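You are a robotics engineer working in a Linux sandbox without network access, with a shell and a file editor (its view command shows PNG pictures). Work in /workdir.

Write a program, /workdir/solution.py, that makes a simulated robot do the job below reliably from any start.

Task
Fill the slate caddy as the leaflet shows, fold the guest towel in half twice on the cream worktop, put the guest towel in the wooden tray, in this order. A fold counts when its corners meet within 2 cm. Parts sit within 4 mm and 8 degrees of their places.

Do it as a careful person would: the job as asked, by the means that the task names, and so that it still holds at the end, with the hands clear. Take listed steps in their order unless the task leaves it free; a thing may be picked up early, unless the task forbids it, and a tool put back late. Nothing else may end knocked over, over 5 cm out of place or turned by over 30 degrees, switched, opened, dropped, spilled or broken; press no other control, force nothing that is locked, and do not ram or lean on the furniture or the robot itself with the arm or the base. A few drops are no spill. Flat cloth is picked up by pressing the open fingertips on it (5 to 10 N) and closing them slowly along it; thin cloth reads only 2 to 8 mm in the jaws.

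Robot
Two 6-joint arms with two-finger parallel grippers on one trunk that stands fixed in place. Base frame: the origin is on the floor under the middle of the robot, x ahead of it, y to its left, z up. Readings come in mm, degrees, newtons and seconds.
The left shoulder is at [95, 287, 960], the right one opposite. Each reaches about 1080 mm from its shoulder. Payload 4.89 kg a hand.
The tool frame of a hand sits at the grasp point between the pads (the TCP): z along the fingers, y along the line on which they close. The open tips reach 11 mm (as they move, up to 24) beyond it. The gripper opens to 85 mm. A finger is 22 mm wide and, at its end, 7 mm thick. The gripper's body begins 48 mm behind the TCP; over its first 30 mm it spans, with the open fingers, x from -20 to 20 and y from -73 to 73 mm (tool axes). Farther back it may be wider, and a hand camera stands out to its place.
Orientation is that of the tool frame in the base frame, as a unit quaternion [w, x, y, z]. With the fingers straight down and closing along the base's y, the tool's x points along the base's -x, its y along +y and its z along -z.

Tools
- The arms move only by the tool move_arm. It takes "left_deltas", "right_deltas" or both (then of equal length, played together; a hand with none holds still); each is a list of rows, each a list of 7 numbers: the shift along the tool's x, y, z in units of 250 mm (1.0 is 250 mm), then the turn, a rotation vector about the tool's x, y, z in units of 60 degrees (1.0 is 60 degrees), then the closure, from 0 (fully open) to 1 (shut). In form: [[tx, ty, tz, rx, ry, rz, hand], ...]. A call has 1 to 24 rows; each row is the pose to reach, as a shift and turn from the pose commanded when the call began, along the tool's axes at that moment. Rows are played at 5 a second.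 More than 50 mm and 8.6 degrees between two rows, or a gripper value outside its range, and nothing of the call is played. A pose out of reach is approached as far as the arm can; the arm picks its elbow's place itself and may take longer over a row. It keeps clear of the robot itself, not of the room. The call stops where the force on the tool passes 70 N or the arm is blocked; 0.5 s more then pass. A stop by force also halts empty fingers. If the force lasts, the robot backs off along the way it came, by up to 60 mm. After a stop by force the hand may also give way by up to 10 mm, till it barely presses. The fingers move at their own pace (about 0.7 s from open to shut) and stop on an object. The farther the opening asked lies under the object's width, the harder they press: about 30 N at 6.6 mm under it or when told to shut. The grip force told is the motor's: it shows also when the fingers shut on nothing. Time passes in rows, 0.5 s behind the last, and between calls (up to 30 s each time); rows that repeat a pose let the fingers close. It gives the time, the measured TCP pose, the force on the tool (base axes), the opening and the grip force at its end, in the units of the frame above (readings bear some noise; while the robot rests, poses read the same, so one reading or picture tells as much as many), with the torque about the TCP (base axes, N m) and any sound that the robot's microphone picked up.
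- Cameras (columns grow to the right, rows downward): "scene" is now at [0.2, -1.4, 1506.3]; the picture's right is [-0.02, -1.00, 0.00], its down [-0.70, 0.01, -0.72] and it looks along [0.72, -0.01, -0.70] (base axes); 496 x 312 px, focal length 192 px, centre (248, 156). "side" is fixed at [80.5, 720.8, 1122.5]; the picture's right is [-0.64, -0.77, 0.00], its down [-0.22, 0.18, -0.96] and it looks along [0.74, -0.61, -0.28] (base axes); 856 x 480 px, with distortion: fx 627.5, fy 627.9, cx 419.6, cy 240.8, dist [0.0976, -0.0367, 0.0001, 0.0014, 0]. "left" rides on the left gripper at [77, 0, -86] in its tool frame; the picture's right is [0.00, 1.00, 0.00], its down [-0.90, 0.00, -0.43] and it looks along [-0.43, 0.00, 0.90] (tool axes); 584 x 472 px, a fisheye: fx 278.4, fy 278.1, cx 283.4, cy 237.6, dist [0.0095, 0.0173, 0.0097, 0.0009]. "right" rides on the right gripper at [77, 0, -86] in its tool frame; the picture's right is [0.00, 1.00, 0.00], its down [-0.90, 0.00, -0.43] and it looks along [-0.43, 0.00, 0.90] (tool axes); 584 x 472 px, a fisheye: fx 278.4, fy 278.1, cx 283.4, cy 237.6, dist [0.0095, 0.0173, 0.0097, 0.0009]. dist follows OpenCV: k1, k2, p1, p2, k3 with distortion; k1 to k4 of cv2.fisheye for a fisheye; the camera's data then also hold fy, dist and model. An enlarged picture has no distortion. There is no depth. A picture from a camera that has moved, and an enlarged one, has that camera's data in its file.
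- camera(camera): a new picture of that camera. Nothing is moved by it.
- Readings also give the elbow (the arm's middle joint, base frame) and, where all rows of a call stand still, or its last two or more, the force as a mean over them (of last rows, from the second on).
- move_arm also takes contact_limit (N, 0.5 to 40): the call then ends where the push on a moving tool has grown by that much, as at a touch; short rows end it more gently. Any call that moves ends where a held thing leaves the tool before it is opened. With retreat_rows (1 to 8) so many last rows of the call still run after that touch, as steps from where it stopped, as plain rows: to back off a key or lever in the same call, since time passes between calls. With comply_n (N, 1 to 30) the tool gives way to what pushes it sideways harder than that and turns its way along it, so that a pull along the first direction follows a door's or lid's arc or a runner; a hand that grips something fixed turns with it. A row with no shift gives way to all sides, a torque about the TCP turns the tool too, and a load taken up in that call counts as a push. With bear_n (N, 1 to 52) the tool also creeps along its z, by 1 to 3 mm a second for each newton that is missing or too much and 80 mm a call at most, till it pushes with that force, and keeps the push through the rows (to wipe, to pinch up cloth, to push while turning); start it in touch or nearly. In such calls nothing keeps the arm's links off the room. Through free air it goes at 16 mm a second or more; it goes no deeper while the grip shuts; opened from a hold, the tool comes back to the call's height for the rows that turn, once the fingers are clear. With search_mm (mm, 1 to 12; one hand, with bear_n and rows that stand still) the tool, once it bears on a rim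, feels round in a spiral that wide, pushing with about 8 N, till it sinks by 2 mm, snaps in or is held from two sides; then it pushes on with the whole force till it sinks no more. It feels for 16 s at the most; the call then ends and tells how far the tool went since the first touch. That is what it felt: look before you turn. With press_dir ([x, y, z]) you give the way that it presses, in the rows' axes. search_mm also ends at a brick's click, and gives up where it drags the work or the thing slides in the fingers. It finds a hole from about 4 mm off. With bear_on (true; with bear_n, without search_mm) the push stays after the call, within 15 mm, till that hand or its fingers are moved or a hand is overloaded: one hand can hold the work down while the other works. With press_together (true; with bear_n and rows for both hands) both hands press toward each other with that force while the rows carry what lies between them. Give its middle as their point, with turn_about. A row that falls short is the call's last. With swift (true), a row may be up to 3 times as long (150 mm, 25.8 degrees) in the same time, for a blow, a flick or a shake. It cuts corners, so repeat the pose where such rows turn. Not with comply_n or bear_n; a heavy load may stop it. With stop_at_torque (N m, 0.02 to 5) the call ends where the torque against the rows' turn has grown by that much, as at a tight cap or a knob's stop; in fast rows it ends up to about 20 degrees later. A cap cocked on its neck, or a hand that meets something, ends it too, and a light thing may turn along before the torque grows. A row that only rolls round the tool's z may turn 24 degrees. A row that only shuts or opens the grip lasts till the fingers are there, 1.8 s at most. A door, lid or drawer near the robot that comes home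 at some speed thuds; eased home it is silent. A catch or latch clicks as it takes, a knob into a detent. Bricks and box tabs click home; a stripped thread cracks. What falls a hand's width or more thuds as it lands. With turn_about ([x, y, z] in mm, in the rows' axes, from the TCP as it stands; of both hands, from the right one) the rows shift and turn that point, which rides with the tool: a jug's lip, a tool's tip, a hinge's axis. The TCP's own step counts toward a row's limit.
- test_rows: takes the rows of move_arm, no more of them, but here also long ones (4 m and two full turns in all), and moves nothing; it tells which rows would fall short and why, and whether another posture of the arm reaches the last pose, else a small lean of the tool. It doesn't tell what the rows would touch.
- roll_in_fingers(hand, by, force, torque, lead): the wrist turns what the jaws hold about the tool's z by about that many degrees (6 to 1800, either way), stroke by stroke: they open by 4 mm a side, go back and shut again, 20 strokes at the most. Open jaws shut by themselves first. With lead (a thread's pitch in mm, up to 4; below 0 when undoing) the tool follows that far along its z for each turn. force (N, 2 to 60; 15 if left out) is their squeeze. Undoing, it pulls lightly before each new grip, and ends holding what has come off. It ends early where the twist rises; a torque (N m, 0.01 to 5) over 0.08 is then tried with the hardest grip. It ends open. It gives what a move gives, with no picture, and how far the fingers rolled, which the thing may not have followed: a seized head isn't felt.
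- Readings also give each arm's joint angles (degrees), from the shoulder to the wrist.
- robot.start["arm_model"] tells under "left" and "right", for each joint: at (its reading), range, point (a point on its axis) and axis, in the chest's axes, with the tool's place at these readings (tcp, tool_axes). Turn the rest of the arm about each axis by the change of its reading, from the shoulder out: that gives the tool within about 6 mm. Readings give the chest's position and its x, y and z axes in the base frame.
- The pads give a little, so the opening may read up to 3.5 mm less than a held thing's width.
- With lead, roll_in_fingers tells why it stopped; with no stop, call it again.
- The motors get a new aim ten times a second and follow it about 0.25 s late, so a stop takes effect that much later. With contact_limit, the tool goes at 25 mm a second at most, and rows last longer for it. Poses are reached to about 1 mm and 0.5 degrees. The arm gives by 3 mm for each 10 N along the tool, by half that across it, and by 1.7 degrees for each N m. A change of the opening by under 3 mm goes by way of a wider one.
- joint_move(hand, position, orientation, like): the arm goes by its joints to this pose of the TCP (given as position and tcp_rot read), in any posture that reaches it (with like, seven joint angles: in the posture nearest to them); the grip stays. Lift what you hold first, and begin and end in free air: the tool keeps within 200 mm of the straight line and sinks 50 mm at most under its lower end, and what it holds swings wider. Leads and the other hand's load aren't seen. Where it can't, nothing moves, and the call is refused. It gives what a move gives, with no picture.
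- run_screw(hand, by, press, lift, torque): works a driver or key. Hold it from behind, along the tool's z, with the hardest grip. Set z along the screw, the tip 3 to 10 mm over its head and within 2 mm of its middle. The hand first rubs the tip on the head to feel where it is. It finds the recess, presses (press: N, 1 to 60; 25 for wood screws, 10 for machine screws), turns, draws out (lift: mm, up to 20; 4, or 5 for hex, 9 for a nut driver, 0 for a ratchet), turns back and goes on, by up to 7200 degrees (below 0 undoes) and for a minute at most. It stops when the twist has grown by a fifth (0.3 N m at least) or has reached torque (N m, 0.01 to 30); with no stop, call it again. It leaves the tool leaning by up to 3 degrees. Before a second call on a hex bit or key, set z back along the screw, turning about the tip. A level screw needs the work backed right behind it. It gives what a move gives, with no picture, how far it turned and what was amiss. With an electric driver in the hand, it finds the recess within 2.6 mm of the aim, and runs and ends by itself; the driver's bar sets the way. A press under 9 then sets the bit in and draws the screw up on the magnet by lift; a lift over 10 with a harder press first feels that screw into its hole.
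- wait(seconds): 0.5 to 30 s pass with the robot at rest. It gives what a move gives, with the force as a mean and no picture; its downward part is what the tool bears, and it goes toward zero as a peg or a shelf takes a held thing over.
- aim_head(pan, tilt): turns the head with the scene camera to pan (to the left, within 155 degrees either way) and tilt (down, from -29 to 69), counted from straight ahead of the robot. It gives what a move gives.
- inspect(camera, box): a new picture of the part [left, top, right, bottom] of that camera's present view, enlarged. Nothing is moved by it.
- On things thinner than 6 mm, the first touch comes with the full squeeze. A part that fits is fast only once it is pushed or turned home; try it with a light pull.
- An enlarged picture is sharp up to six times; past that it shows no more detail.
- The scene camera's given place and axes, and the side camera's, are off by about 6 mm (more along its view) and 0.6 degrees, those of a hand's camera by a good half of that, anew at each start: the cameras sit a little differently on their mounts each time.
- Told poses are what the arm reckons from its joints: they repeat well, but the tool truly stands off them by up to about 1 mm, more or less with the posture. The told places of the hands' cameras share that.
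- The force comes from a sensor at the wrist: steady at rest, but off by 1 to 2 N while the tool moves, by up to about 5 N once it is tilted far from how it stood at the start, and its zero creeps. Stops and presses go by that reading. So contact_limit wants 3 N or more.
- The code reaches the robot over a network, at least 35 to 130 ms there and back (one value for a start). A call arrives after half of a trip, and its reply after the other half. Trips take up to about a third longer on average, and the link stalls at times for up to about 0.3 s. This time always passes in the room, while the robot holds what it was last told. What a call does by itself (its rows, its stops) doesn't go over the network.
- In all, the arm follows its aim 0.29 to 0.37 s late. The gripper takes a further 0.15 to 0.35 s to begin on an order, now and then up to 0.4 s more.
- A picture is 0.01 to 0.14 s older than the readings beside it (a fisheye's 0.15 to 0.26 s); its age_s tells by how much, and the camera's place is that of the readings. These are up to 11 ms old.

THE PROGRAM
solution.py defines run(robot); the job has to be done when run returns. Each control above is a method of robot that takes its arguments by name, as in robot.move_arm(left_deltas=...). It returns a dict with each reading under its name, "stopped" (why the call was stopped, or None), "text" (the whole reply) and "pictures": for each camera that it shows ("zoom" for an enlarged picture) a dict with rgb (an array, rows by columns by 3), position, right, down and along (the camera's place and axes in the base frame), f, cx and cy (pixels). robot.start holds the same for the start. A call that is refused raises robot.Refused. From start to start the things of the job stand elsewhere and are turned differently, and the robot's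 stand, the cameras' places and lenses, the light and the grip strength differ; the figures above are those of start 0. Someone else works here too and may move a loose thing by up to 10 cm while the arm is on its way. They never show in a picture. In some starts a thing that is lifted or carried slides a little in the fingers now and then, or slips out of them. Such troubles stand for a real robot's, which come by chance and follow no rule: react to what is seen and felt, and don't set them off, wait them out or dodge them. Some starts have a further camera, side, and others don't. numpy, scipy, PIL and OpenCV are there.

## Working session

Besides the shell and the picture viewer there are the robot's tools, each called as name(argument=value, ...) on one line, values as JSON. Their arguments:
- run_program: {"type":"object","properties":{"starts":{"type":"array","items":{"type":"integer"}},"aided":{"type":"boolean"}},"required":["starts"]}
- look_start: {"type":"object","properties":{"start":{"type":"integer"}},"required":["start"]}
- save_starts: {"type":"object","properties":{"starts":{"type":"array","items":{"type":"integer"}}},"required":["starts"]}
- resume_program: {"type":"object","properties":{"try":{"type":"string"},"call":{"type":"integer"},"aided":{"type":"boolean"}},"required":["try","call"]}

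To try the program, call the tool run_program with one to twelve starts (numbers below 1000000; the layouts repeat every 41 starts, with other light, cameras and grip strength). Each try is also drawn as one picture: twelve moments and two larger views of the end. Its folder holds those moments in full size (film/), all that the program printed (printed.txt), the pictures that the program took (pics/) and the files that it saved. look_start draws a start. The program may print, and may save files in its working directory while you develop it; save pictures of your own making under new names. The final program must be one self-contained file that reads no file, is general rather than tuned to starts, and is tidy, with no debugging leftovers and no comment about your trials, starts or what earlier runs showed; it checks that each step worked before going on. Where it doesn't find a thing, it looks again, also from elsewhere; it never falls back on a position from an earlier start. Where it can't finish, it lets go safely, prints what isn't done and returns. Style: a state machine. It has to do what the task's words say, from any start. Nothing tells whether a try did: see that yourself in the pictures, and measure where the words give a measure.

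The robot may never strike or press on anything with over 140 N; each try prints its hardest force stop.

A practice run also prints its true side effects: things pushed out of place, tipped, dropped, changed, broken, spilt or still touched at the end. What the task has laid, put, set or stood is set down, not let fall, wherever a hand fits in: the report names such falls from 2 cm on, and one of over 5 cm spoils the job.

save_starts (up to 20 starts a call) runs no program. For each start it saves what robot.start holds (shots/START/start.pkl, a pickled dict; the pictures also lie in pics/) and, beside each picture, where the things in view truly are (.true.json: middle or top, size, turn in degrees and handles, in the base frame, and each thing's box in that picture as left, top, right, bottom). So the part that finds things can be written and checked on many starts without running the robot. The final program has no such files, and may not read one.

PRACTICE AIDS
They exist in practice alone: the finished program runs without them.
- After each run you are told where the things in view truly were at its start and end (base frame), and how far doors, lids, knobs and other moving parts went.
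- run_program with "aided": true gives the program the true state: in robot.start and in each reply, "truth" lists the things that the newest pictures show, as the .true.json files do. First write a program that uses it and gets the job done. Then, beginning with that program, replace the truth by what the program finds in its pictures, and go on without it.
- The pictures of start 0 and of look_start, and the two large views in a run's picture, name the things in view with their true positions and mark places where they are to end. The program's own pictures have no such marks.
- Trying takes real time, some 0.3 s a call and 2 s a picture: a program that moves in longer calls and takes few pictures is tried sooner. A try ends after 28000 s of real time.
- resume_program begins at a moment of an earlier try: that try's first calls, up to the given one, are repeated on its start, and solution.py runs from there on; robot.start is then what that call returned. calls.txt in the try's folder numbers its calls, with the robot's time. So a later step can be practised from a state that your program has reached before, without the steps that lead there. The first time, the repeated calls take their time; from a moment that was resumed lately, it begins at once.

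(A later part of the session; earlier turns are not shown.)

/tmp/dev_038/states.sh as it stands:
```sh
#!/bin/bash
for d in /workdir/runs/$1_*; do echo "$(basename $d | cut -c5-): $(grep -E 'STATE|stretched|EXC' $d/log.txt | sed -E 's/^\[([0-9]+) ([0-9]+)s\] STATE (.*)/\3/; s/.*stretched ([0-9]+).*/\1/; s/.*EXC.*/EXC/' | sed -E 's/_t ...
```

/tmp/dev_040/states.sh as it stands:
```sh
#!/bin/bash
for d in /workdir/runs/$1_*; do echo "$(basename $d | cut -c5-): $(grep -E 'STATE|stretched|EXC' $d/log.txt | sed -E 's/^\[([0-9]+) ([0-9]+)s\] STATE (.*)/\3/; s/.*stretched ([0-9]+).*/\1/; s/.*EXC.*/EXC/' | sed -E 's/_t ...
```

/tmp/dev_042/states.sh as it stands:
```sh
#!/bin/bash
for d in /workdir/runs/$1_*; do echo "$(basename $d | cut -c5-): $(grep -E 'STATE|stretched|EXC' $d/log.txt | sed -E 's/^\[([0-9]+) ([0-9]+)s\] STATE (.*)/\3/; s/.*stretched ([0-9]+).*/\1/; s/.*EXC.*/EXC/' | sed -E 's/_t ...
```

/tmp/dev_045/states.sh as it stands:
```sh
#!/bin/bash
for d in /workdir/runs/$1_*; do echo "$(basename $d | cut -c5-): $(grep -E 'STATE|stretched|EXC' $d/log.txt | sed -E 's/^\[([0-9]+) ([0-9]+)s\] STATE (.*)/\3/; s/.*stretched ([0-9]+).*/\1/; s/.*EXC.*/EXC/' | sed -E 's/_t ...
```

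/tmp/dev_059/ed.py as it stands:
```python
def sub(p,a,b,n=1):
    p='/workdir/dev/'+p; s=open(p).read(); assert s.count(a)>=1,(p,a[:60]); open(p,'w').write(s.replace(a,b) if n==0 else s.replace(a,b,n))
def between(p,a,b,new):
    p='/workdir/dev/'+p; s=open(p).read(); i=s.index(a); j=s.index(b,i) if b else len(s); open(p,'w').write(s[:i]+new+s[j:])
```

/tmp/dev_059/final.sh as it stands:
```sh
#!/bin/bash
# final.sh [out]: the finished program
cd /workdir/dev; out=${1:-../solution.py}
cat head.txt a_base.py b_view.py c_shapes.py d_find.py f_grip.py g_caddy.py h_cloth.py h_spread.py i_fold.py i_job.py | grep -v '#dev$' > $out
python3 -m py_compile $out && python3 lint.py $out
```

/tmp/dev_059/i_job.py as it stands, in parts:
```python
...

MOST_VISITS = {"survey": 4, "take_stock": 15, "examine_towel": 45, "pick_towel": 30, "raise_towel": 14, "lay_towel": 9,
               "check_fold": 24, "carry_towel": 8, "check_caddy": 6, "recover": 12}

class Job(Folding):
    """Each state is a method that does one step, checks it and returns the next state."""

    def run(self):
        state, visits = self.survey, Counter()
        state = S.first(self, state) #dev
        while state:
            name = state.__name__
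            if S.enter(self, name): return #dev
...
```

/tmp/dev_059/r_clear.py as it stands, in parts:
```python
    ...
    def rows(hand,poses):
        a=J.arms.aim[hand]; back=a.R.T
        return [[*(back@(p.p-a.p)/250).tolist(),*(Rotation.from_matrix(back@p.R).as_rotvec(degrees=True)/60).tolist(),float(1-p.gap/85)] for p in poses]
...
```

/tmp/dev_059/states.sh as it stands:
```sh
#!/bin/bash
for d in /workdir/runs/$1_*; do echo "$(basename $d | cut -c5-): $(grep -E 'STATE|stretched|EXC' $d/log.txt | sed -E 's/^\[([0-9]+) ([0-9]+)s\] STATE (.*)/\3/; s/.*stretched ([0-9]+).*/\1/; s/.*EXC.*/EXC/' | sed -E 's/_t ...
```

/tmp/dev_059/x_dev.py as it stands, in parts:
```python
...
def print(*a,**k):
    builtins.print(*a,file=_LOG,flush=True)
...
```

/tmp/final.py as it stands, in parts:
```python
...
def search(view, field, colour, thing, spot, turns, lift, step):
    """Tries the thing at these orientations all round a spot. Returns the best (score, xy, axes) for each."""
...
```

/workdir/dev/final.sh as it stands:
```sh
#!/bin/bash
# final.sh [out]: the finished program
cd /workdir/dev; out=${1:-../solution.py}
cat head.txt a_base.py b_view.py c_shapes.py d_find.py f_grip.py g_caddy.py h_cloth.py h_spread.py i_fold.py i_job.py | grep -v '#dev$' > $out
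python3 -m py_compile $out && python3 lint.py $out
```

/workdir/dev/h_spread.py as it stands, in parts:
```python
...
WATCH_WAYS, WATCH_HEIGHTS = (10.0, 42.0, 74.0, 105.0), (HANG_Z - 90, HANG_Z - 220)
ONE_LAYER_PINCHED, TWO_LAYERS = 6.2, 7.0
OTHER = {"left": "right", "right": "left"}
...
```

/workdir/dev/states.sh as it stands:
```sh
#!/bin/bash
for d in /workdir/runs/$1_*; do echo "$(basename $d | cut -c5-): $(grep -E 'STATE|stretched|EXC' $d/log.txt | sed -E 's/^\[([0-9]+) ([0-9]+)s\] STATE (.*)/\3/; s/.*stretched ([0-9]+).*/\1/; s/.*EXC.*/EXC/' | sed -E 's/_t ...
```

resume_program(try="060_start65", call=31, aided=true)

```text
start 65: the program ran to its end; ended at 192 s after 83 calls; force stops 0; side effects: none; picture: runs/064_start65/film.png
truly, at the start (base frame, mm): slate caddy middle [828.0, 96.0, 753.0], turned 80.0 degrees; mini shampoo middle [740.0, 373.0, 780.0], turned -148.0 degrees; mini conditioner middle [709.0, 219.0, 780.0], turned -169.0 degrees; mini lotion middle [810.0, 232.0, 780.0], turned -49.0 degrees; mini shower gel middle [789.0, 477.0, 780.0], turned 165.0 degrees; guest soap middle [896.0, 209.0, 770.0], turned 161.0 degrees; dental kit middle [940.0, 322.0, 782.0], turned -166.0 degrees; guest towel middle [794.0, -116.0, 761.0], its own corners [[830.0, -31.0, 743.0], [746.0, -140.0, 743.0], [725.0, -228.0, 750.0], [876.0, -73.0, 744.0]], 26% lying open; cream worktop top [955.0, -100.0, 740.0], turned -90.0 degrees; towel tray top [770.0, -435.0, 746.0], turned -90.0 degrees; wooden tray middle [770.0, -435.0, 751.0], turned -90.0 degrees
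truly, at the end (base frame, mm): slate caddy middle [828.0, 96.0, 753.0], turned 80.0 degrees; mini shampoo middle [740.0, 373.0, 780.0], turned -148.0 degrees; mini conditioner middle [709.0, 219.0, 780.0], turned -169.0 degrees; mini lotion middle [810.0, 232.0, 780.0], turned -49.0 degrees; mini shower gel middle [789.0, 477.0, 780.0], turned 165.0 degrees; guest soap middle [896.0, 209.0, 770.0], turned 161.0 degrees; dental kit middle [940.0, 322.0, 782.0], turned -166.0 degrees; guest towel middle [860.0, -83.0, 754.0], its own corners [[720.0, -26.0, 743.0], [849.0, -27.0, 776.0], [861.0, -271.0, 757.0], [825.0, -54.0, 756.0]], 35% lying open; cream worktop top [955.0, -100.0, 740.0], turned -90.0 degrees; towel tray top [770.0, -435.0, 746.0], turned -90.0 degrees
```

```bash
cd /workdir; cat > /tmp/pj.py <<'E'
import re,glob,sys,collections,numpy as np
R=[]
for d in sorted(sum((glob.glob(f'/workdir/runs/{r}_*') for r in sys.argv[1:]),[])):
    T={int(l.split()[0]):float(l.split()[1]) for l in open(d+'/calls.txt') if l[0].isdigit()}
    cur=None; rows=[]; hang=0
    for l in open(d+'/log.txt'):
        if 'STATE pick_towel' in l or 'STATE pull_towel' in l: cur=dict(take=[],first=hang==0,d=d[-11:]); rows.append(cur)
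        if 'STATE lay_towel' in l: cur=None
        if cur is None: continue
        if 'STATE raise_towel' in l: hang+=1
        if '] tip [' in l and 'nearest true' in l: cur['near']=float(l.split()[-1])
        if '] pinch' in l and 'w' not in cur:
            n=int(l[1:].split()[0]); cur['w']=min(map(float,re.findall(r' w([\d.]+)',l))); cur['dur']=T[n]-T[n-1]
        m=re.search(r'holds c\d@(\d+) B r(\d+)',l)
        if m and 'hold' not in cur: cur['hold']=(int(m[1]),int(m[2]))
        if 'TAKE' in l: cur['take'].append(float(l.split(' w ')[1].split()[0]))
        if 'STATE untwist' in l: cur['took']=1
        if 'STATE slide_hem' in l: cur['ok']=1
        if 'STATE drop_towel' in l or 'STATE examine' in l: cur['end']=1
    R+=[c for c in rows if c.get('near',99)<10 and 'hold' in c and c.get('end')]
G=collections.defaultdict(list)
for c in R: G[('first' if c['first'] else 'later','long' if c['dur']>6 else 'short')].append(c)
for k,v in sorted(G.items()): print(k,'n',len(v),'took',sum(c.get('took',0) for c in v),'ok',sum(c.get('ok',0) for c in v),'w',np.mean([c['w'] for c in v]).round(1),'hold',np.median([c['hold'] for c in v],axis=0))
E
python3 /tmp/pj.py 037 039 040 045 049 058 059 060; dev/states.sh 064
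```

```text
('first', 'long') n 16 took 13 ok 12 w 5.0 hold [16.5 61.5]
('first', 'short') n 31 took 25 ok 22 w 4.4 hold [16. 51.]
('later', 'long') n 9 took 7 ok 6 w 5.3 hold [18. 70.]
('later', 'short') n 26 took 15 ok 8 w 4.4 hold [19.  46.5]
start65:  seek take untwist 229 217 184 181 237 examine pick 
```

```bash
cd /workdir/dev; python3 - <<'E'
from ed import *
sub('h_spread.py','ONE_LAYER_PINCHED, TWO_LAYERS = 6.2, 7.0','ONE_LAYER_PINCHED, TWO_LAYERS = 7.7, 7.0')
between('i_job.py','MOST_VISITS = {','class Job','''MOST_VISITS = {"survey": 4, "take_stock": 15, "examine_towel": 55, "pick_towel": 45, "raise_towel": 18, "lay_towel": 9,
               "check_fold": 30, "carry_towel": 8, "check_caddy": 6, "recover": 12}


''')
E
./final.sh; cp ../solution.py /tmp/final_A.py; sed -n '/^class Camera/,/^class Thing/p' ../solution.py | head -150
```

```text
UNUSED local find_top view 575
UNUSED local edges eye 692
UNUSED local edges eye 716
lines 2611 long []
class Camera:
    """What is learnt of a camera: how it is shifted and turned on its mount, and the worktop's colour in it."""

    def __init__(self):
        self.error = np.zeros(6)
        self.white = None


class View:
    """A picture with its camera, the arms as screens before it, and the area (two corners) where things can be."""

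    def __init__(self, camera, picture, screens=(), area=WORK_AREA):
        self.camera, self.screens, self.area = camera, list(screens), area
        self.rgb = picture["rgb"]
        self.told_origin = np.array(picture["position"], float)
        along = unit(picture["along"])
        right = unit(np.cross(picture["down"], along))
        self.told_axes = np.column_stack([right, np.cross(along, right), along])
        self.focal = np.array([picture["f"], picture.get("fy", picture["f"])])
        self.middle = np.array([picture["cx"], picture["cy"]]) - 0.5
        self.fisheye = np.array(picture["dist"][:4]) if picture.get("model") == "fisheye" else None
        self.size = np.array(self.rgb.shape[1::-1])
        self.smooth = cv2.GaussianBlur(self.rgb.astype(np.float32), (0, 0), 0.7)
        if camera.white is None:
            camera.white = self.worktop_colour()

    def worktop_colour(self):
        """The commonest colour among the lighter ones on the worktop."""
        pixels = self.project(np.mgrid[660:950:8, -500:550:8, TABLE_Z:TABLE_Z + 1].reshape(3, -1).T)
        colours = self.sample(pixels[self.shows(pixels)]) + 4
        green = np.percentile(colours[:, 1], 60)
        colours = colours[colours[:, 1] > 0.8 * green]
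        return np.median(colours / colours[:, 1:2], axis=0) * green - 4

    @property
    def origin(self):
        return self.told_origin + self.told_axes @ self.camera.error[:3]

    @property
    def axes(self):
        return self.told_axes @ turn(self.camera.error[3:])

    def bent(self, angle):
        return angle * (1 + sum(k * angle ** (2 * i + 2) for i, k in enumerate(self.fisheye)))

    def project(self, points):
        v = (np.asarray(points, float) - self.origin) @ self.axes
        if self.fisheye is None:
            flat = v[..., :2] / np.maximum(v[..., 2:], 1.0)
        else:
            off = np.linalg.norm(v[..., :2], axis=-1, keepdims=True) + 1e-9
            flat = v[..., :2] / off * self.bent(np.arctan2(off, v[..., 2:]))
        return flat * self.focal + self.middle

    def rays(self, pixels):
        flat = (np.asarray(pixels, float) - self.middle) / self.focal
        off = np.linalg.norm(flat, axis=-1, keepdims=True) + 1e-9
        if self.fisheye is None:
            angle = np.arctan(off)
        else:
            angles = np.linspace(0, 1.6, 400)
            angle = np.interp(off, self.bent(angles), angles)
        return np.concatenate([flat / off * np.sin(angle), np.cos(angle)], axis=-1) @ self.axes.T

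    def on_level(self, pixels, z):
        """Where these pixels lie if they are at the height z."""
        rays = self.rays(pixels)
        return self.origin + rays * (z - self.origin[2]) / np.minimum(rays[..., 2:], -1e-3)

    def shows(self, pixels, margin=3.0):
        inside = np.all((pixels > margin) & (pixels < self.size - 1 - margin), axis=-1)
        if self.fisheye is not None:
            inside &= np.linalg.norm((pixels - self.middle) / self.focal, axis=-1) < 1.05
        return inside

    def sample(self, pixels, image=None):
        image = self.smooth if image is None else image
        flat = np.asarray(pixels, np.float32).reshape(-1, 2)
        padded = np.resize(flat, (-(-len(flat) // 512) or 1, 512, 2))
        values = cv2.remap(image, padded, None, cv2.INTER_LINEAR, borderMode=cv2.BORDER_REPLICATE)
        return values.reshape(-1, *image.shape[2:])[:len(flat)].reshape(*np.shape(pixels)[:-1], *image.shape[2:])

    def grain(self, p):
        """The size of a pixel at this place, in mm."""
        return dist(p, self.origin) / self.focal[0]

    @cached_property
    def tints(self):
        """Each pixel's two tints, and the log of its brightness against the worktop's."""
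        logs = np.log((cv2.GaussianBlur(self.smooth, (0, 0), 0.7) + 4) / (self.camera.white + 4))
        return np.dstack([logs[..., 0] - logs[..., 1], logs[..., 2] - logs[..., 1], logs.mean(axis=2)])

    def coloured(self, name):
        """The pixels that have this thing's colour."""
        tint, light = np.array(TINTS[name]), self.tints[..., 2]
        strength = np.linalg.norm(tint)
        if name == "worktop":
            return np.all(np.abs(self.tints[..., :2]) < (0.035, 0.05), axis=2) & (light > -0.4)
        if name == "soap":
            return np.all(np.abs(self.tints[..., :2] - tint) < (0.07, 0.09), axis=2) & (light > -1.0)
        along, aside = self.tints[..., :2] @ unit(tint), np.abs(self.tints[..., :2] @ across(unit(tint)))
        if strength < 0.2:
            return (along > 0.04) & (along < 0.24) & (aside < 0.08) & (light < -0.3)
        return (along > min(0.55 * strength, 0.25)) & (aside < 0.02 + 0.25 * along) & (light > -2.0)

    def past_arms(self, overhang):
        """The pixels that look past the arms at the area where things can be, or so far before its front."""
        pixels = np.mgrid[2:self.size[1]:4, 2:self.size[0]:4][::-1].transpose(1, 2, 0)
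        spots = self.on_level(pixels, TABLE_Z + 5)
        low, high = self.area[0] - (overhang, 0), self.area[1]
        mask = self.shows(pixels) & np.all((spots[..., :2] > low) & (spots[..., :2] < high), axis=2)
        for screen in self.screens:
            mask[mask] = ~screen.hides(self.origin, spots[mask])
        return cv2.resize(mask.astype(np.uint8), tuple(self.size), interpolation=cv2.INTER_NEAREST) > 0

    @cached_property
    def work_area(self):
        return self.past_arms(0.0)

    @cached_property
    def edge_field(self):
        """The sharp edges as vectors of twice their angle, nearly 1 long where they stand out of the grain."""
        logs = np.log(self.smooth + 25)
        logs -= cv2.GaussianBlur(logs, (0, 0), 3.5)
        gx, gy = (cv2.Sobel(logs, cv2.CV_32F, *order) / 8 for order in ((1, 0), (0, 1)))
        field = np.dstack([(gx * gx - gy * gy).mean(axis=2), (2 * gx * gy).mean(axis=2)])
        field = cv2.GaussianBlur(field, (0, 0), 0.8)
        power = np.linalg.norm(field, axis=2, keepdims=True)
        return (field / (power + 10 * np.percentile(power[self.rgb.min(axis=2) > 30], 35) + 1e-6)).astype(np.float32)


# ----------------------------------------------------------------------------
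# Shapes, and fitting them to the edges in pictures
# ----------------------------------------------------------------------------

def stroke(a, b, spacing=2.5):
    """Points along a straight edge, each followed by the edge's direction."""
    a, b = np.array(a, float), np.array(b, float)
    count = int(np.clip(dist(a, b) / spacing, 2, 40))
    points = a + (b - a) * np.linspace(0, 1, count + 2)[1:-1, None]
    return np.hstack([points, np.tile(unit(b - a), (count, 1))])


def ring(middle, radius, first=0.0, last=360.0, spacing=3.0):
    """Points along a level arc, each followed by the arc's direction."""
    count = max(2, int(np.radians(last - first) * radius / spacing))
    c, s = heading(first + (last - first) * (np.arange(count) + 0.5) / count)
    return np.column_stack([middle[0] + radius * c, middle[1] + radius * s, np.full(count, middle[2]), -s, c, 0 * c])
```

run_program(starts=[112,113])

```text
start 112: the program ran to its end; ended at 919 s after 530 calls; force stops 0; side effects: none; picture: runs/065_start112/film.png
truly, at the start (base frame, mm): slate caddy middle [816.0, 180.0, 753.0], turned 70.0 degrees; mini shampoo middle [966.0, 303.0, 780.0], turned 111.0 degrees; mini conditioner middle [704.0, 318.0, 780.0], turned -164.0 degrees; mini lotion middle [781.0, 323.0, 780.0], turned -74.0 degrees; mini shower gel middle [831.0, 401.0, 780.0], turned -109.0 degrees; guest soap middle [806.0, 467.0, 770.0], turned -117.0 degrees; dental kit middle [633.0, 349.0, 782.0], turned 15.0 degrees; guest towel middle [758.0, -168.0, 762.0], its own corners [[793.0, -88.0, 743.0], [707.0, -191.0, 743.0], [683.0, -272.0, 748.0], [833.0, -129.0, 744.0]], 26% lying open; cream worktop top [955.0, -100.0, 740.0], turned -90.0 degrees; towel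 tray top [770.0, -435.0, 746.0], turned -90.0 degrees; wooden tray middle [770.0, -435.0, 751.0], turned -90.0 degrees
truly, at the end (base frame, mm): slate caddy middle [822.0, 179.0, 753.0], turned 69.0 degrees; mini shampoo middle [925.0, 140.0, 786.0], turned 105.0 degrees; mini conditioner middle [884.0, 156.0, 786.0], turned -168.0 degrees; mini lotion middle [844.0, 170.0, 786.0], turned -80.0 degrees; mini shower gel middle [802.0, 186.0, 786.0], turned -129.0 degrees; guest soap middle [762.0, 201.0, 776.0], turned -111.0 degrees; dental kit middle [719.0, 217.0, 788.0], turned 69.0 degrees; guest towel middle [773.0, -427.0, 759.0], its own corners [[672.0, -376.0, 755.0], [666.0, -375.0, 749.0], [669.0, -373.0, 769.0], [669.0, -370.0, 761.0]], 27% lying open; cream worktop top [955.0, -100.0, 740.0], turned -90.0 degrees; towel tray top [770.0, -435.0, 746.0], turned -90.0 degrees
pick_part: there is no way to take the dental kit

start 113: the program ran to its end; ended at 644 s after 349 calls; force stops 0; side effects: none; picture: runs/065_start113/film.png
truly, at the start (base frame, mm): slate caddy middle [833.0, 166.0, 753.0], turned -93.0 degrees; mini shampoo middle [963.0, 251.0, 780.0], turned 110.0 degrees; mini conditioner middle [762.0, 365.0, 780.0], turned 85.0 degrees; mini lotion middle [724.0, 456.0, 780.0], turned -58.0 degrees; mini shower gel middle [816.0, 473.0, 780.0], turned -16.0 degrees; guest soap middle [668.0, -29.0, 770.0], turned -131.0 degrees; dental kit middle [857.0, 252.0, 782.0], turned 11.0 degrees; guest towel middle [853.0, -162.0, 762.0], its own corners [[872.0, -77.0, 743.0], [810.0, -197.0, 743.0], [810.0, -289.0, 759.0], [910.0, -109.0, 745.0]], 26% lying open; cream worktop top [955.0, -100.0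, 740.0], turned -90.0 degrees; towel tray top [770.0, -435.0, 746.0], turned -90.0 degrees; wooden tray middle [770.0, -435.0, 751.0], turned -90.0 degrees
truly, at the end (base frame, mm): slate caddy middle [831.0, 167.0, 753.0], turned -93.0 degrees; mini shampoo middle [722.0, 172.0, 786.0], turned 108.0 degrees; mini conditioner middle [765.0, 170.0, 786.0], turned 82.0 degrees; mini lotion middle [810.0, 168.0, 786.0], turned -75.0 degrees; mini shower gel middle [853.0, 167.0, 786.0], turned -33.0 degrees; guest soap middle [896.0, 164.0, 776.0], turned -94.0 degrees; dental kit middle [941.0, 161.0, 788.0], turned 87.0 degrees; guest towel middle [768.0, -426.0, 758.0], its own corners [[668.0, -363.0, 755.0], [664.0, -368.0, 749.0], [663.0, -375.0, 767.0], [665.0, -363.0, 761.0]], 27% lying open; cream worktop top [955.0, -100.0, 740.0], turned -90.0 degrees; towel tray top [770.0, -435.0, 746.0], turned -90.0 degrees
```

View /workdir/runs/065_start112/film.png

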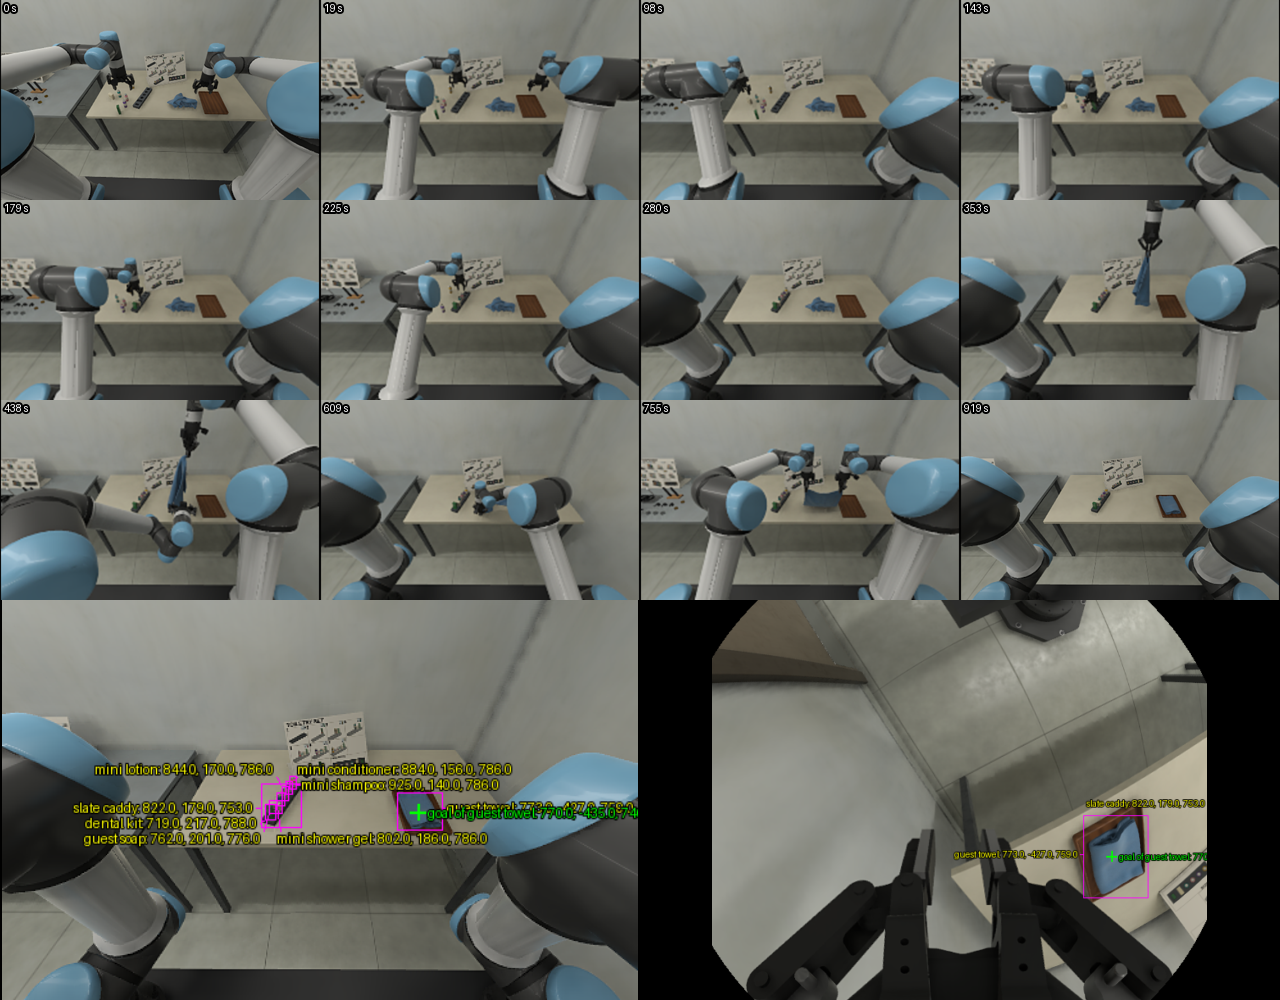

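```bash
cd /workdir; sed -n 18,75p runs/065_start112/calls.txt | tr '\n' ';' | cut -c1-1500; echo; ls runs/065_start112/pics | sed -n 1,50p | tr '\n' ' '; sed -n 1,32p runs/059_start71/log.txt | cut -c1-200
```

```text
18 23.1 s camera;19 28.4 s move_arm;20 28.5 s inspect;21 28.5 s inspect;22 28.6 s inspect;23 29.3 s inspect;24 38.2 s wait;25 39.1 s move_arm;26 40.8 s move_arm;27 40.9 s inspect;28 40.9 s inspect;29 41.0 s inspect;30 59.8 s move_arm;31 59.8 s camera;32 64.1 s move_arm;33 64.2 s camera;34 98.4 s move_arm;35 98.5 s camera;36 99.7 s move_arm;37 102.7 s move_arm;38 104.5 s move_arm;39 104.6 s camera;40 106.3 s move_arm;41 109.6 s move_arm;42 109.7 s camera;43 110.7 s move_arm;44 113.1 s move_arm;45 114.3 s move_arm;46 115.5 s move_arm;47 116.7 s move_arm;48 121.0 s move_arm;49 121.2 s inspect;50 121.2 s inspect;51 121.3 s inspect;52 127.5 s move_arm;53 127.6 s camera;54 128.8 s move_arm;55 131.8 s move_arm;56 133.3 s move_arm;57 133.4 s camera;58 135.1 s move_arm;59 138.2 s move_arm;60 138.2 s camera;61 140.0 s move_arm;62 140.1 s camera;63 141.5 s move_arm;64 143.4 s move_arm;65 144.7 s move_arm;66 144.8 s camera;67 149.0 s move_arm;68 151.0 s move_arm;69 152.4 s move_arm;70 153.5 s move_arm;71 154.8 s move_arm;72 154.9 s camera;73 158.1 s move_arm;74 158.2 s camera;75 159.3 s move_arm;

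000_left.json 000_left.png 000_right.json 000_right.png 000_scene.json 000_scene.png 000_side.json 000_side.png 004_scene.json 004_scene.png 005_zoom.json 005_zoom.png 006_zoom.json 006_zoom.png 007_zoom.json 007_zoom.png 010_left.json 010_left.png 011_right.json 011_right.png 013_left.json 013_left.png 014_right.json 014_right.png 017_left.json 017_left.png 018_right.json 018_right.png 020_left.json 020_left.png 021_right.json 021_right.png 024_zoom.json 024_zoom.png 025_zoom.json 025_zoom.png 026_zoom.json 026_zoom.png 027_zoom.json 027_zoom.png 032_zoom.json 032_zoom.png 033_zoom.json 033_zoom.png 034_zoom.json 034_zoom.png 037_left.json 037_left.png 039_left.json 039_left.png [0 0s] STATE survey
[6 5s] coarse caddy 1.00 e[6.69 -0.44 0.00] y-0.2
[6 5s] coarse tray 1.00 @[776.4 -439.1 751.0]
[6 5s] STATE calibrate_hands
[18 25s] cal left [-2.01 -2.43 0.61 0.07 0.44 0.02] [1.00 1.00 1.00 1.00] e[0.01 -0.06 0.00] y0.1
[18 25s] cal right [-1.05 -0.78 -0.22 -0.11 0.19 -0.17] [1.00 1.00 1.00 1.00] @[770.7 -436.6 751.0]
[18 25s] front 596.5
[18 25s] STATE calibrate_head
[22 30s] cal head [-5.58 -10.9 2.73 -0.76 0.21 -0.15] [0.98 1.00 1.00]
[23 30s] leaflet e[-1.77 -0.79 -0.50] y-0.3 [shower gel lotion conditioner shampoo] [1.00 1.00 1.00 0.99]
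[23 30s]  part dental kit 0.98 e[1.79 1.35 0.50] y3.5
[23 30s]  part shower gel 0.92 e[1.01 -1.07 0.00]
[23 30s]  part lotion 0.89 e[1.41 -0.46 0.00]
[23 30s]  part conditioner 0.94 e[2.10 0.61 0.00]
[23 30s]  part shampoo 0.91 e[-0.33 -1.26 0.00]
[23 30s]  part soap 0.79 e[0.17 -0.70 0.00] y0.3
[23 30s] STATE choose_part
[23 30s] STATE pick_part
[23 30s] plan dental kit grip lean [0.00 0.00] yaw -71.5
[25 46s] hover 0.86 e[-0.21 0.20 0.50] y0.5
[28 52s] closed 29.5 [0.50 0.10 -0.50] off [0.11 0.20 0.00] e[-0.21 0.20 -0.50] y0.5
[30 54s] STATE carry_part
[31 57s] STATE insert_part
[32 57s]   marks 0.98 0.00
[32 57s]  in hand [0.52 -0.04 -0.04 -0.00 0.01] 0.95 slid 0.00 err e[0.59 0.25 -0.14] y-0.0
[32 57s]  caddy 1.00 moved 0.72 e[0.57 0.39 0.00] y-0.1
[34 59s]   marks 0.88 0.00
[34 59s]  in hand [0.07 0.06 0.06 0.00 -0.13] 0.91 slid 0.00 err e[-0.02 -0.61 0.32] y-0.2
[34 59s]  caddy 0.96 moved 0.64 e[1.05 0.81 0.00] y0.1
[36 62s] down [0.58 -0.50 20.0] [0.20 -0.10 0.20] e[0.25 -0.83 0.52] y0.4
[38 64s]  in hand [-0.27 0.03 -0.00 -0.00 0.03] 0.99 slid 0.00 err e[0.10 -0.72 -0.30] y0.5
[38 64s]  caddy 0.97 moved 0.07 e[1.01 0.75 0.00] y0.2
```

```bash
cd /workdir; ls; cmp solution.py /tmp/final_A.py && echo same; wc -l dev/*.py | tail -40
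```

```text
__pycache__
dev
log.txt
out
pics
runs
shots
solution.py
start0
same
    23 dev/e8.py
    24 dev/e9.py
     4 dev/ed.py
   135 dev/f_grip.py
    17 dev/folds.py
   566 dev/g_caddy.py
   163 dev/h_cloth.py
   437 dev/h_spread.py
    20 dev/hang.py
    20 dev/heaps.py
   244 dev/i_fold.py
    55 dev/i_job.py
     8 dev/ld.py
    11 dev/lib.py
    53 dev/lint.py
    17 dev/mont.py
     6 dev/r_all.py
     6 dev/r_caddy.py
    42 dev/r_clear.py
    23 dev/r_drop.py
    14 dev/r_err.py
    65 dev/r_exp.py
    21 dev/r_hold.py
     7 dev/r_pick.py
    12 dev/r_probe.py
     7 dev/r_towel.py
    25 dev/r_tray.py
    33 dev/s1.py
    12 dev/summ.py
    19 dev/t_find.py
    25 dev/t_kin.py
    13 dev/tags.py
    23 dev/tcal.py
    19 dev/v_scan.py
    29 dev/vv.py
    77 dev/x0.py
    44 dev/x_dev.py
    23 dev/x_fold.py
    93 dev/x_log.py
  3895 total
0:(820,-335) g504 p383; 1:(770,-435) g363 p589; 2:(820,-335) g435 p556; 3:(770,-435) g365 p494; 4:(770,-335) g430 p616; 5:(770,-285) g368 p505; 6:(820,-335) g477 p423; 7:(770,-285) g457 p379; 8:(770,-335) g388 p403; 9:(770,-335) g434 p557; 10:(770,-335) g384 p601; 11:(820,-435) g406 p598; 12:(820,-335) g394 p567; 13:(770,-235) g453 p335; 14:(770,-435) g393 p547; 15:(770,-435) g377 p597; 16:(770,-235) g424 p601; 17:(770,-235) g369 p524; 18:(770,-435) g421 p574; 19:(770,-385) g367 p589; 20:(770,-435) g494 p449; 21:(820,-335) g421 p590; 22:(770,-435) g396 p637; 23:(770,-235) g453 p613; 24:(770,-435) g383 p549; 25:(770,-435) g471 p348; 26:(770,-435) g392 p526; 27:(770,-435) g515 p403; 28:(770,-335) g374 p564; 29:(770,-435) g410 p520; 30:(770,-435) g446 p643; 31:(770,-435) g469 p311; 32:(770,-435) g482 p443; 33:(820,-385) g498 p360; 34:(770,-235) g499 p378; 35:(770,-335) g485 p375; 36:(770,-285) g398 p530; 37:(770,-435) g510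 p386; 38:(770,-435) g388 p583; 39:(770,-435) g375 p512; 40:(770,-285) g395 p645
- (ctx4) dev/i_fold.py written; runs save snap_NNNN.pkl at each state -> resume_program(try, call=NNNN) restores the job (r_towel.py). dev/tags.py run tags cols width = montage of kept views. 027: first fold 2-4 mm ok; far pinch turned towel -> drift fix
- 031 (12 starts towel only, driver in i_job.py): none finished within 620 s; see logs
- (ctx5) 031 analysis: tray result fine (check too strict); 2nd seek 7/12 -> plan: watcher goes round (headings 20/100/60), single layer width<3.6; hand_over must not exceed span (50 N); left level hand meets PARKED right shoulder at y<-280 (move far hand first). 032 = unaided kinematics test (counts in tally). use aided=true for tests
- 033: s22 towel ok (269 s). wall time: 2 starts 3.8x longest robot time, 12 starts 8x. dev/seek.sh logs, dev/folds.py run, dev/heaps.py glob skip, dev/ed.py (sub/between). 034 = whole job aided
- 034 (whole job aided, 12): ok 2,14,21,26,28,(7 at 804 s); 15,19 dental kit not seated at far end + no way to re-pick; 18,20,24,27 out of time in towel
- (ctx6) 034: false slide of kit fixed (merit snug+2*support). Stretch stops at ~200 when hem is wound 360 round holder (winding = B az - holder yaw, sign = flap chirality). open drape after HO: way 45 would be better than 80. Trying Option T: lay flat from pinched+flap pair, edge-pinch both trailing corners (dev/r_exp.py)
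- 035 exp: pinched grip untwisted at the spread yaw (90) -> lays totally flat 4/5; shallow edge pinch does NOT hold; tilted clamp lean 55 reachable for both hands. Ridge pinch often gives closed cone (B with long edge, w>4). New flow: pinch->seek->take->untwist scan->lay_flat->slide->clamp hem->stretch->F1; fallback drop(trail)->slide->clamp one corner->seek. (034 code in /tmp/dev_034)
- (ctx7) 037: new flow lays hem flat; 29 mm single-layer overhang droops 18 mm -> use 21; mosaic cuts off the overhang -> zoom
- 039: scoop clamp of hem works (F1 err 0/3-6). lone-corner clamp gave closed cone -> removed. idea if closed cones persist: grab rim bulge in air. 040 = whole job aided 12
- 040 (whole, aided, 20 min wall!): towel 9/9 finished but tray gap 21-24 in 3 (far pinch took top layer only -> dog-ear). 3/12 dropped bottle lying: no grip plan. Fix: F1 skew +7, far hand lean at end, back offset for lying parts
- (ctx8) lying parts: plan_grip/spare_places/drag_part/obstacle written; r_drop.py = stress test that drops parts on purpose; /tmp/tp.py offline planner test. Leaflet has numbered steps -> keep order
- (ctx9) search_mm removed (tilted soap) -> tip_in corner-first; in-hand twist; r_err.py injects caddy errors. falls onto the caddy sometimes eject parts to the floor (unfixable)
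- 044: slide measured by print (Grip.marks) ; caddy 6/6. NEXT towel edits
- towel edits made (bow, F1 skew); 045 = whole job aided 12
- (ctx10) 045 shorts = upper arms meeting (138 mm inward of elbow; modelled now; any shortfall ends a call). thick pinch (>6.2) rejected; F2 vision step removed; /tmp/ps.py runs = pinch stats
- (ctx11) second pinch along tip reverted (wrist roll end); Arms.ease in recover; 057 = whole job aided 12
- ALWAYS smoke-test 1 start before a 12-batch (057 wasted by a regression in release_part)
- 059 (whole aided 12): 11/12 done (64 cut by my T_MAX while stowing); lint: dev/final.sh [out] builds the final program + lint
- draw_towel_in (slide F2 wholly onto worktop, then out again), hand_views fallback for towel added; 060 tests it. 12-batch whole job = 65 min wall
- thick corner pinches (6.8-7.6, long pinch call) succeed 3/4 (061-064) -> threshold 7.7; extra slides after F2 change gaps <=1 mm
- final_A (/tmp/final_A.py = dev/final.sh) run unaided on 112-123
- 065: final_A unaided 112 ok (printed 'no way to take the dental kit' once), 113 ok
```

```bash
cd /workdir; ls runs | tail -8; cat runs/065_start112/printed.txt; ls runs/065_start112/pics | head -50
```

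```text
060_start65
060_start68
061_start58
062_start59
063_start62
064_start65
065_start112
065_start113
pick_part: there is no way to take the dental kit
000_left.json
000_left.png
000_right.json
000_right.png
000_scene.json
000_scene.png
000_side.json
000_side.png
004_scene.json
004_scene.png
005_zoom.json
005_zoom.png
006_zoom.json
006_zoom.png
007_zoom.json
007_zoom.png
010_left.json
010_left.png
011_right.json
011_right.png
013_left.json
013_left.png
014_right.json
014_right.png
017_left.json
017_left.png
018_right.json
018_right.png
020_left.json
020_left.png
021_right.json
021_right.png
024_zoom.json
024_zoom.png
025_zoom.json
025_zoom.png
026_zoom.json
026_zoom.png
027_zoom.json
027_zoom.png
032_zoom.json
032_zoom.png
033_zoom.json
033_zoom.png
034_zoom.json
034_zoom.png
037_left.json
037_left.png
039_left.json
039_left.png
```

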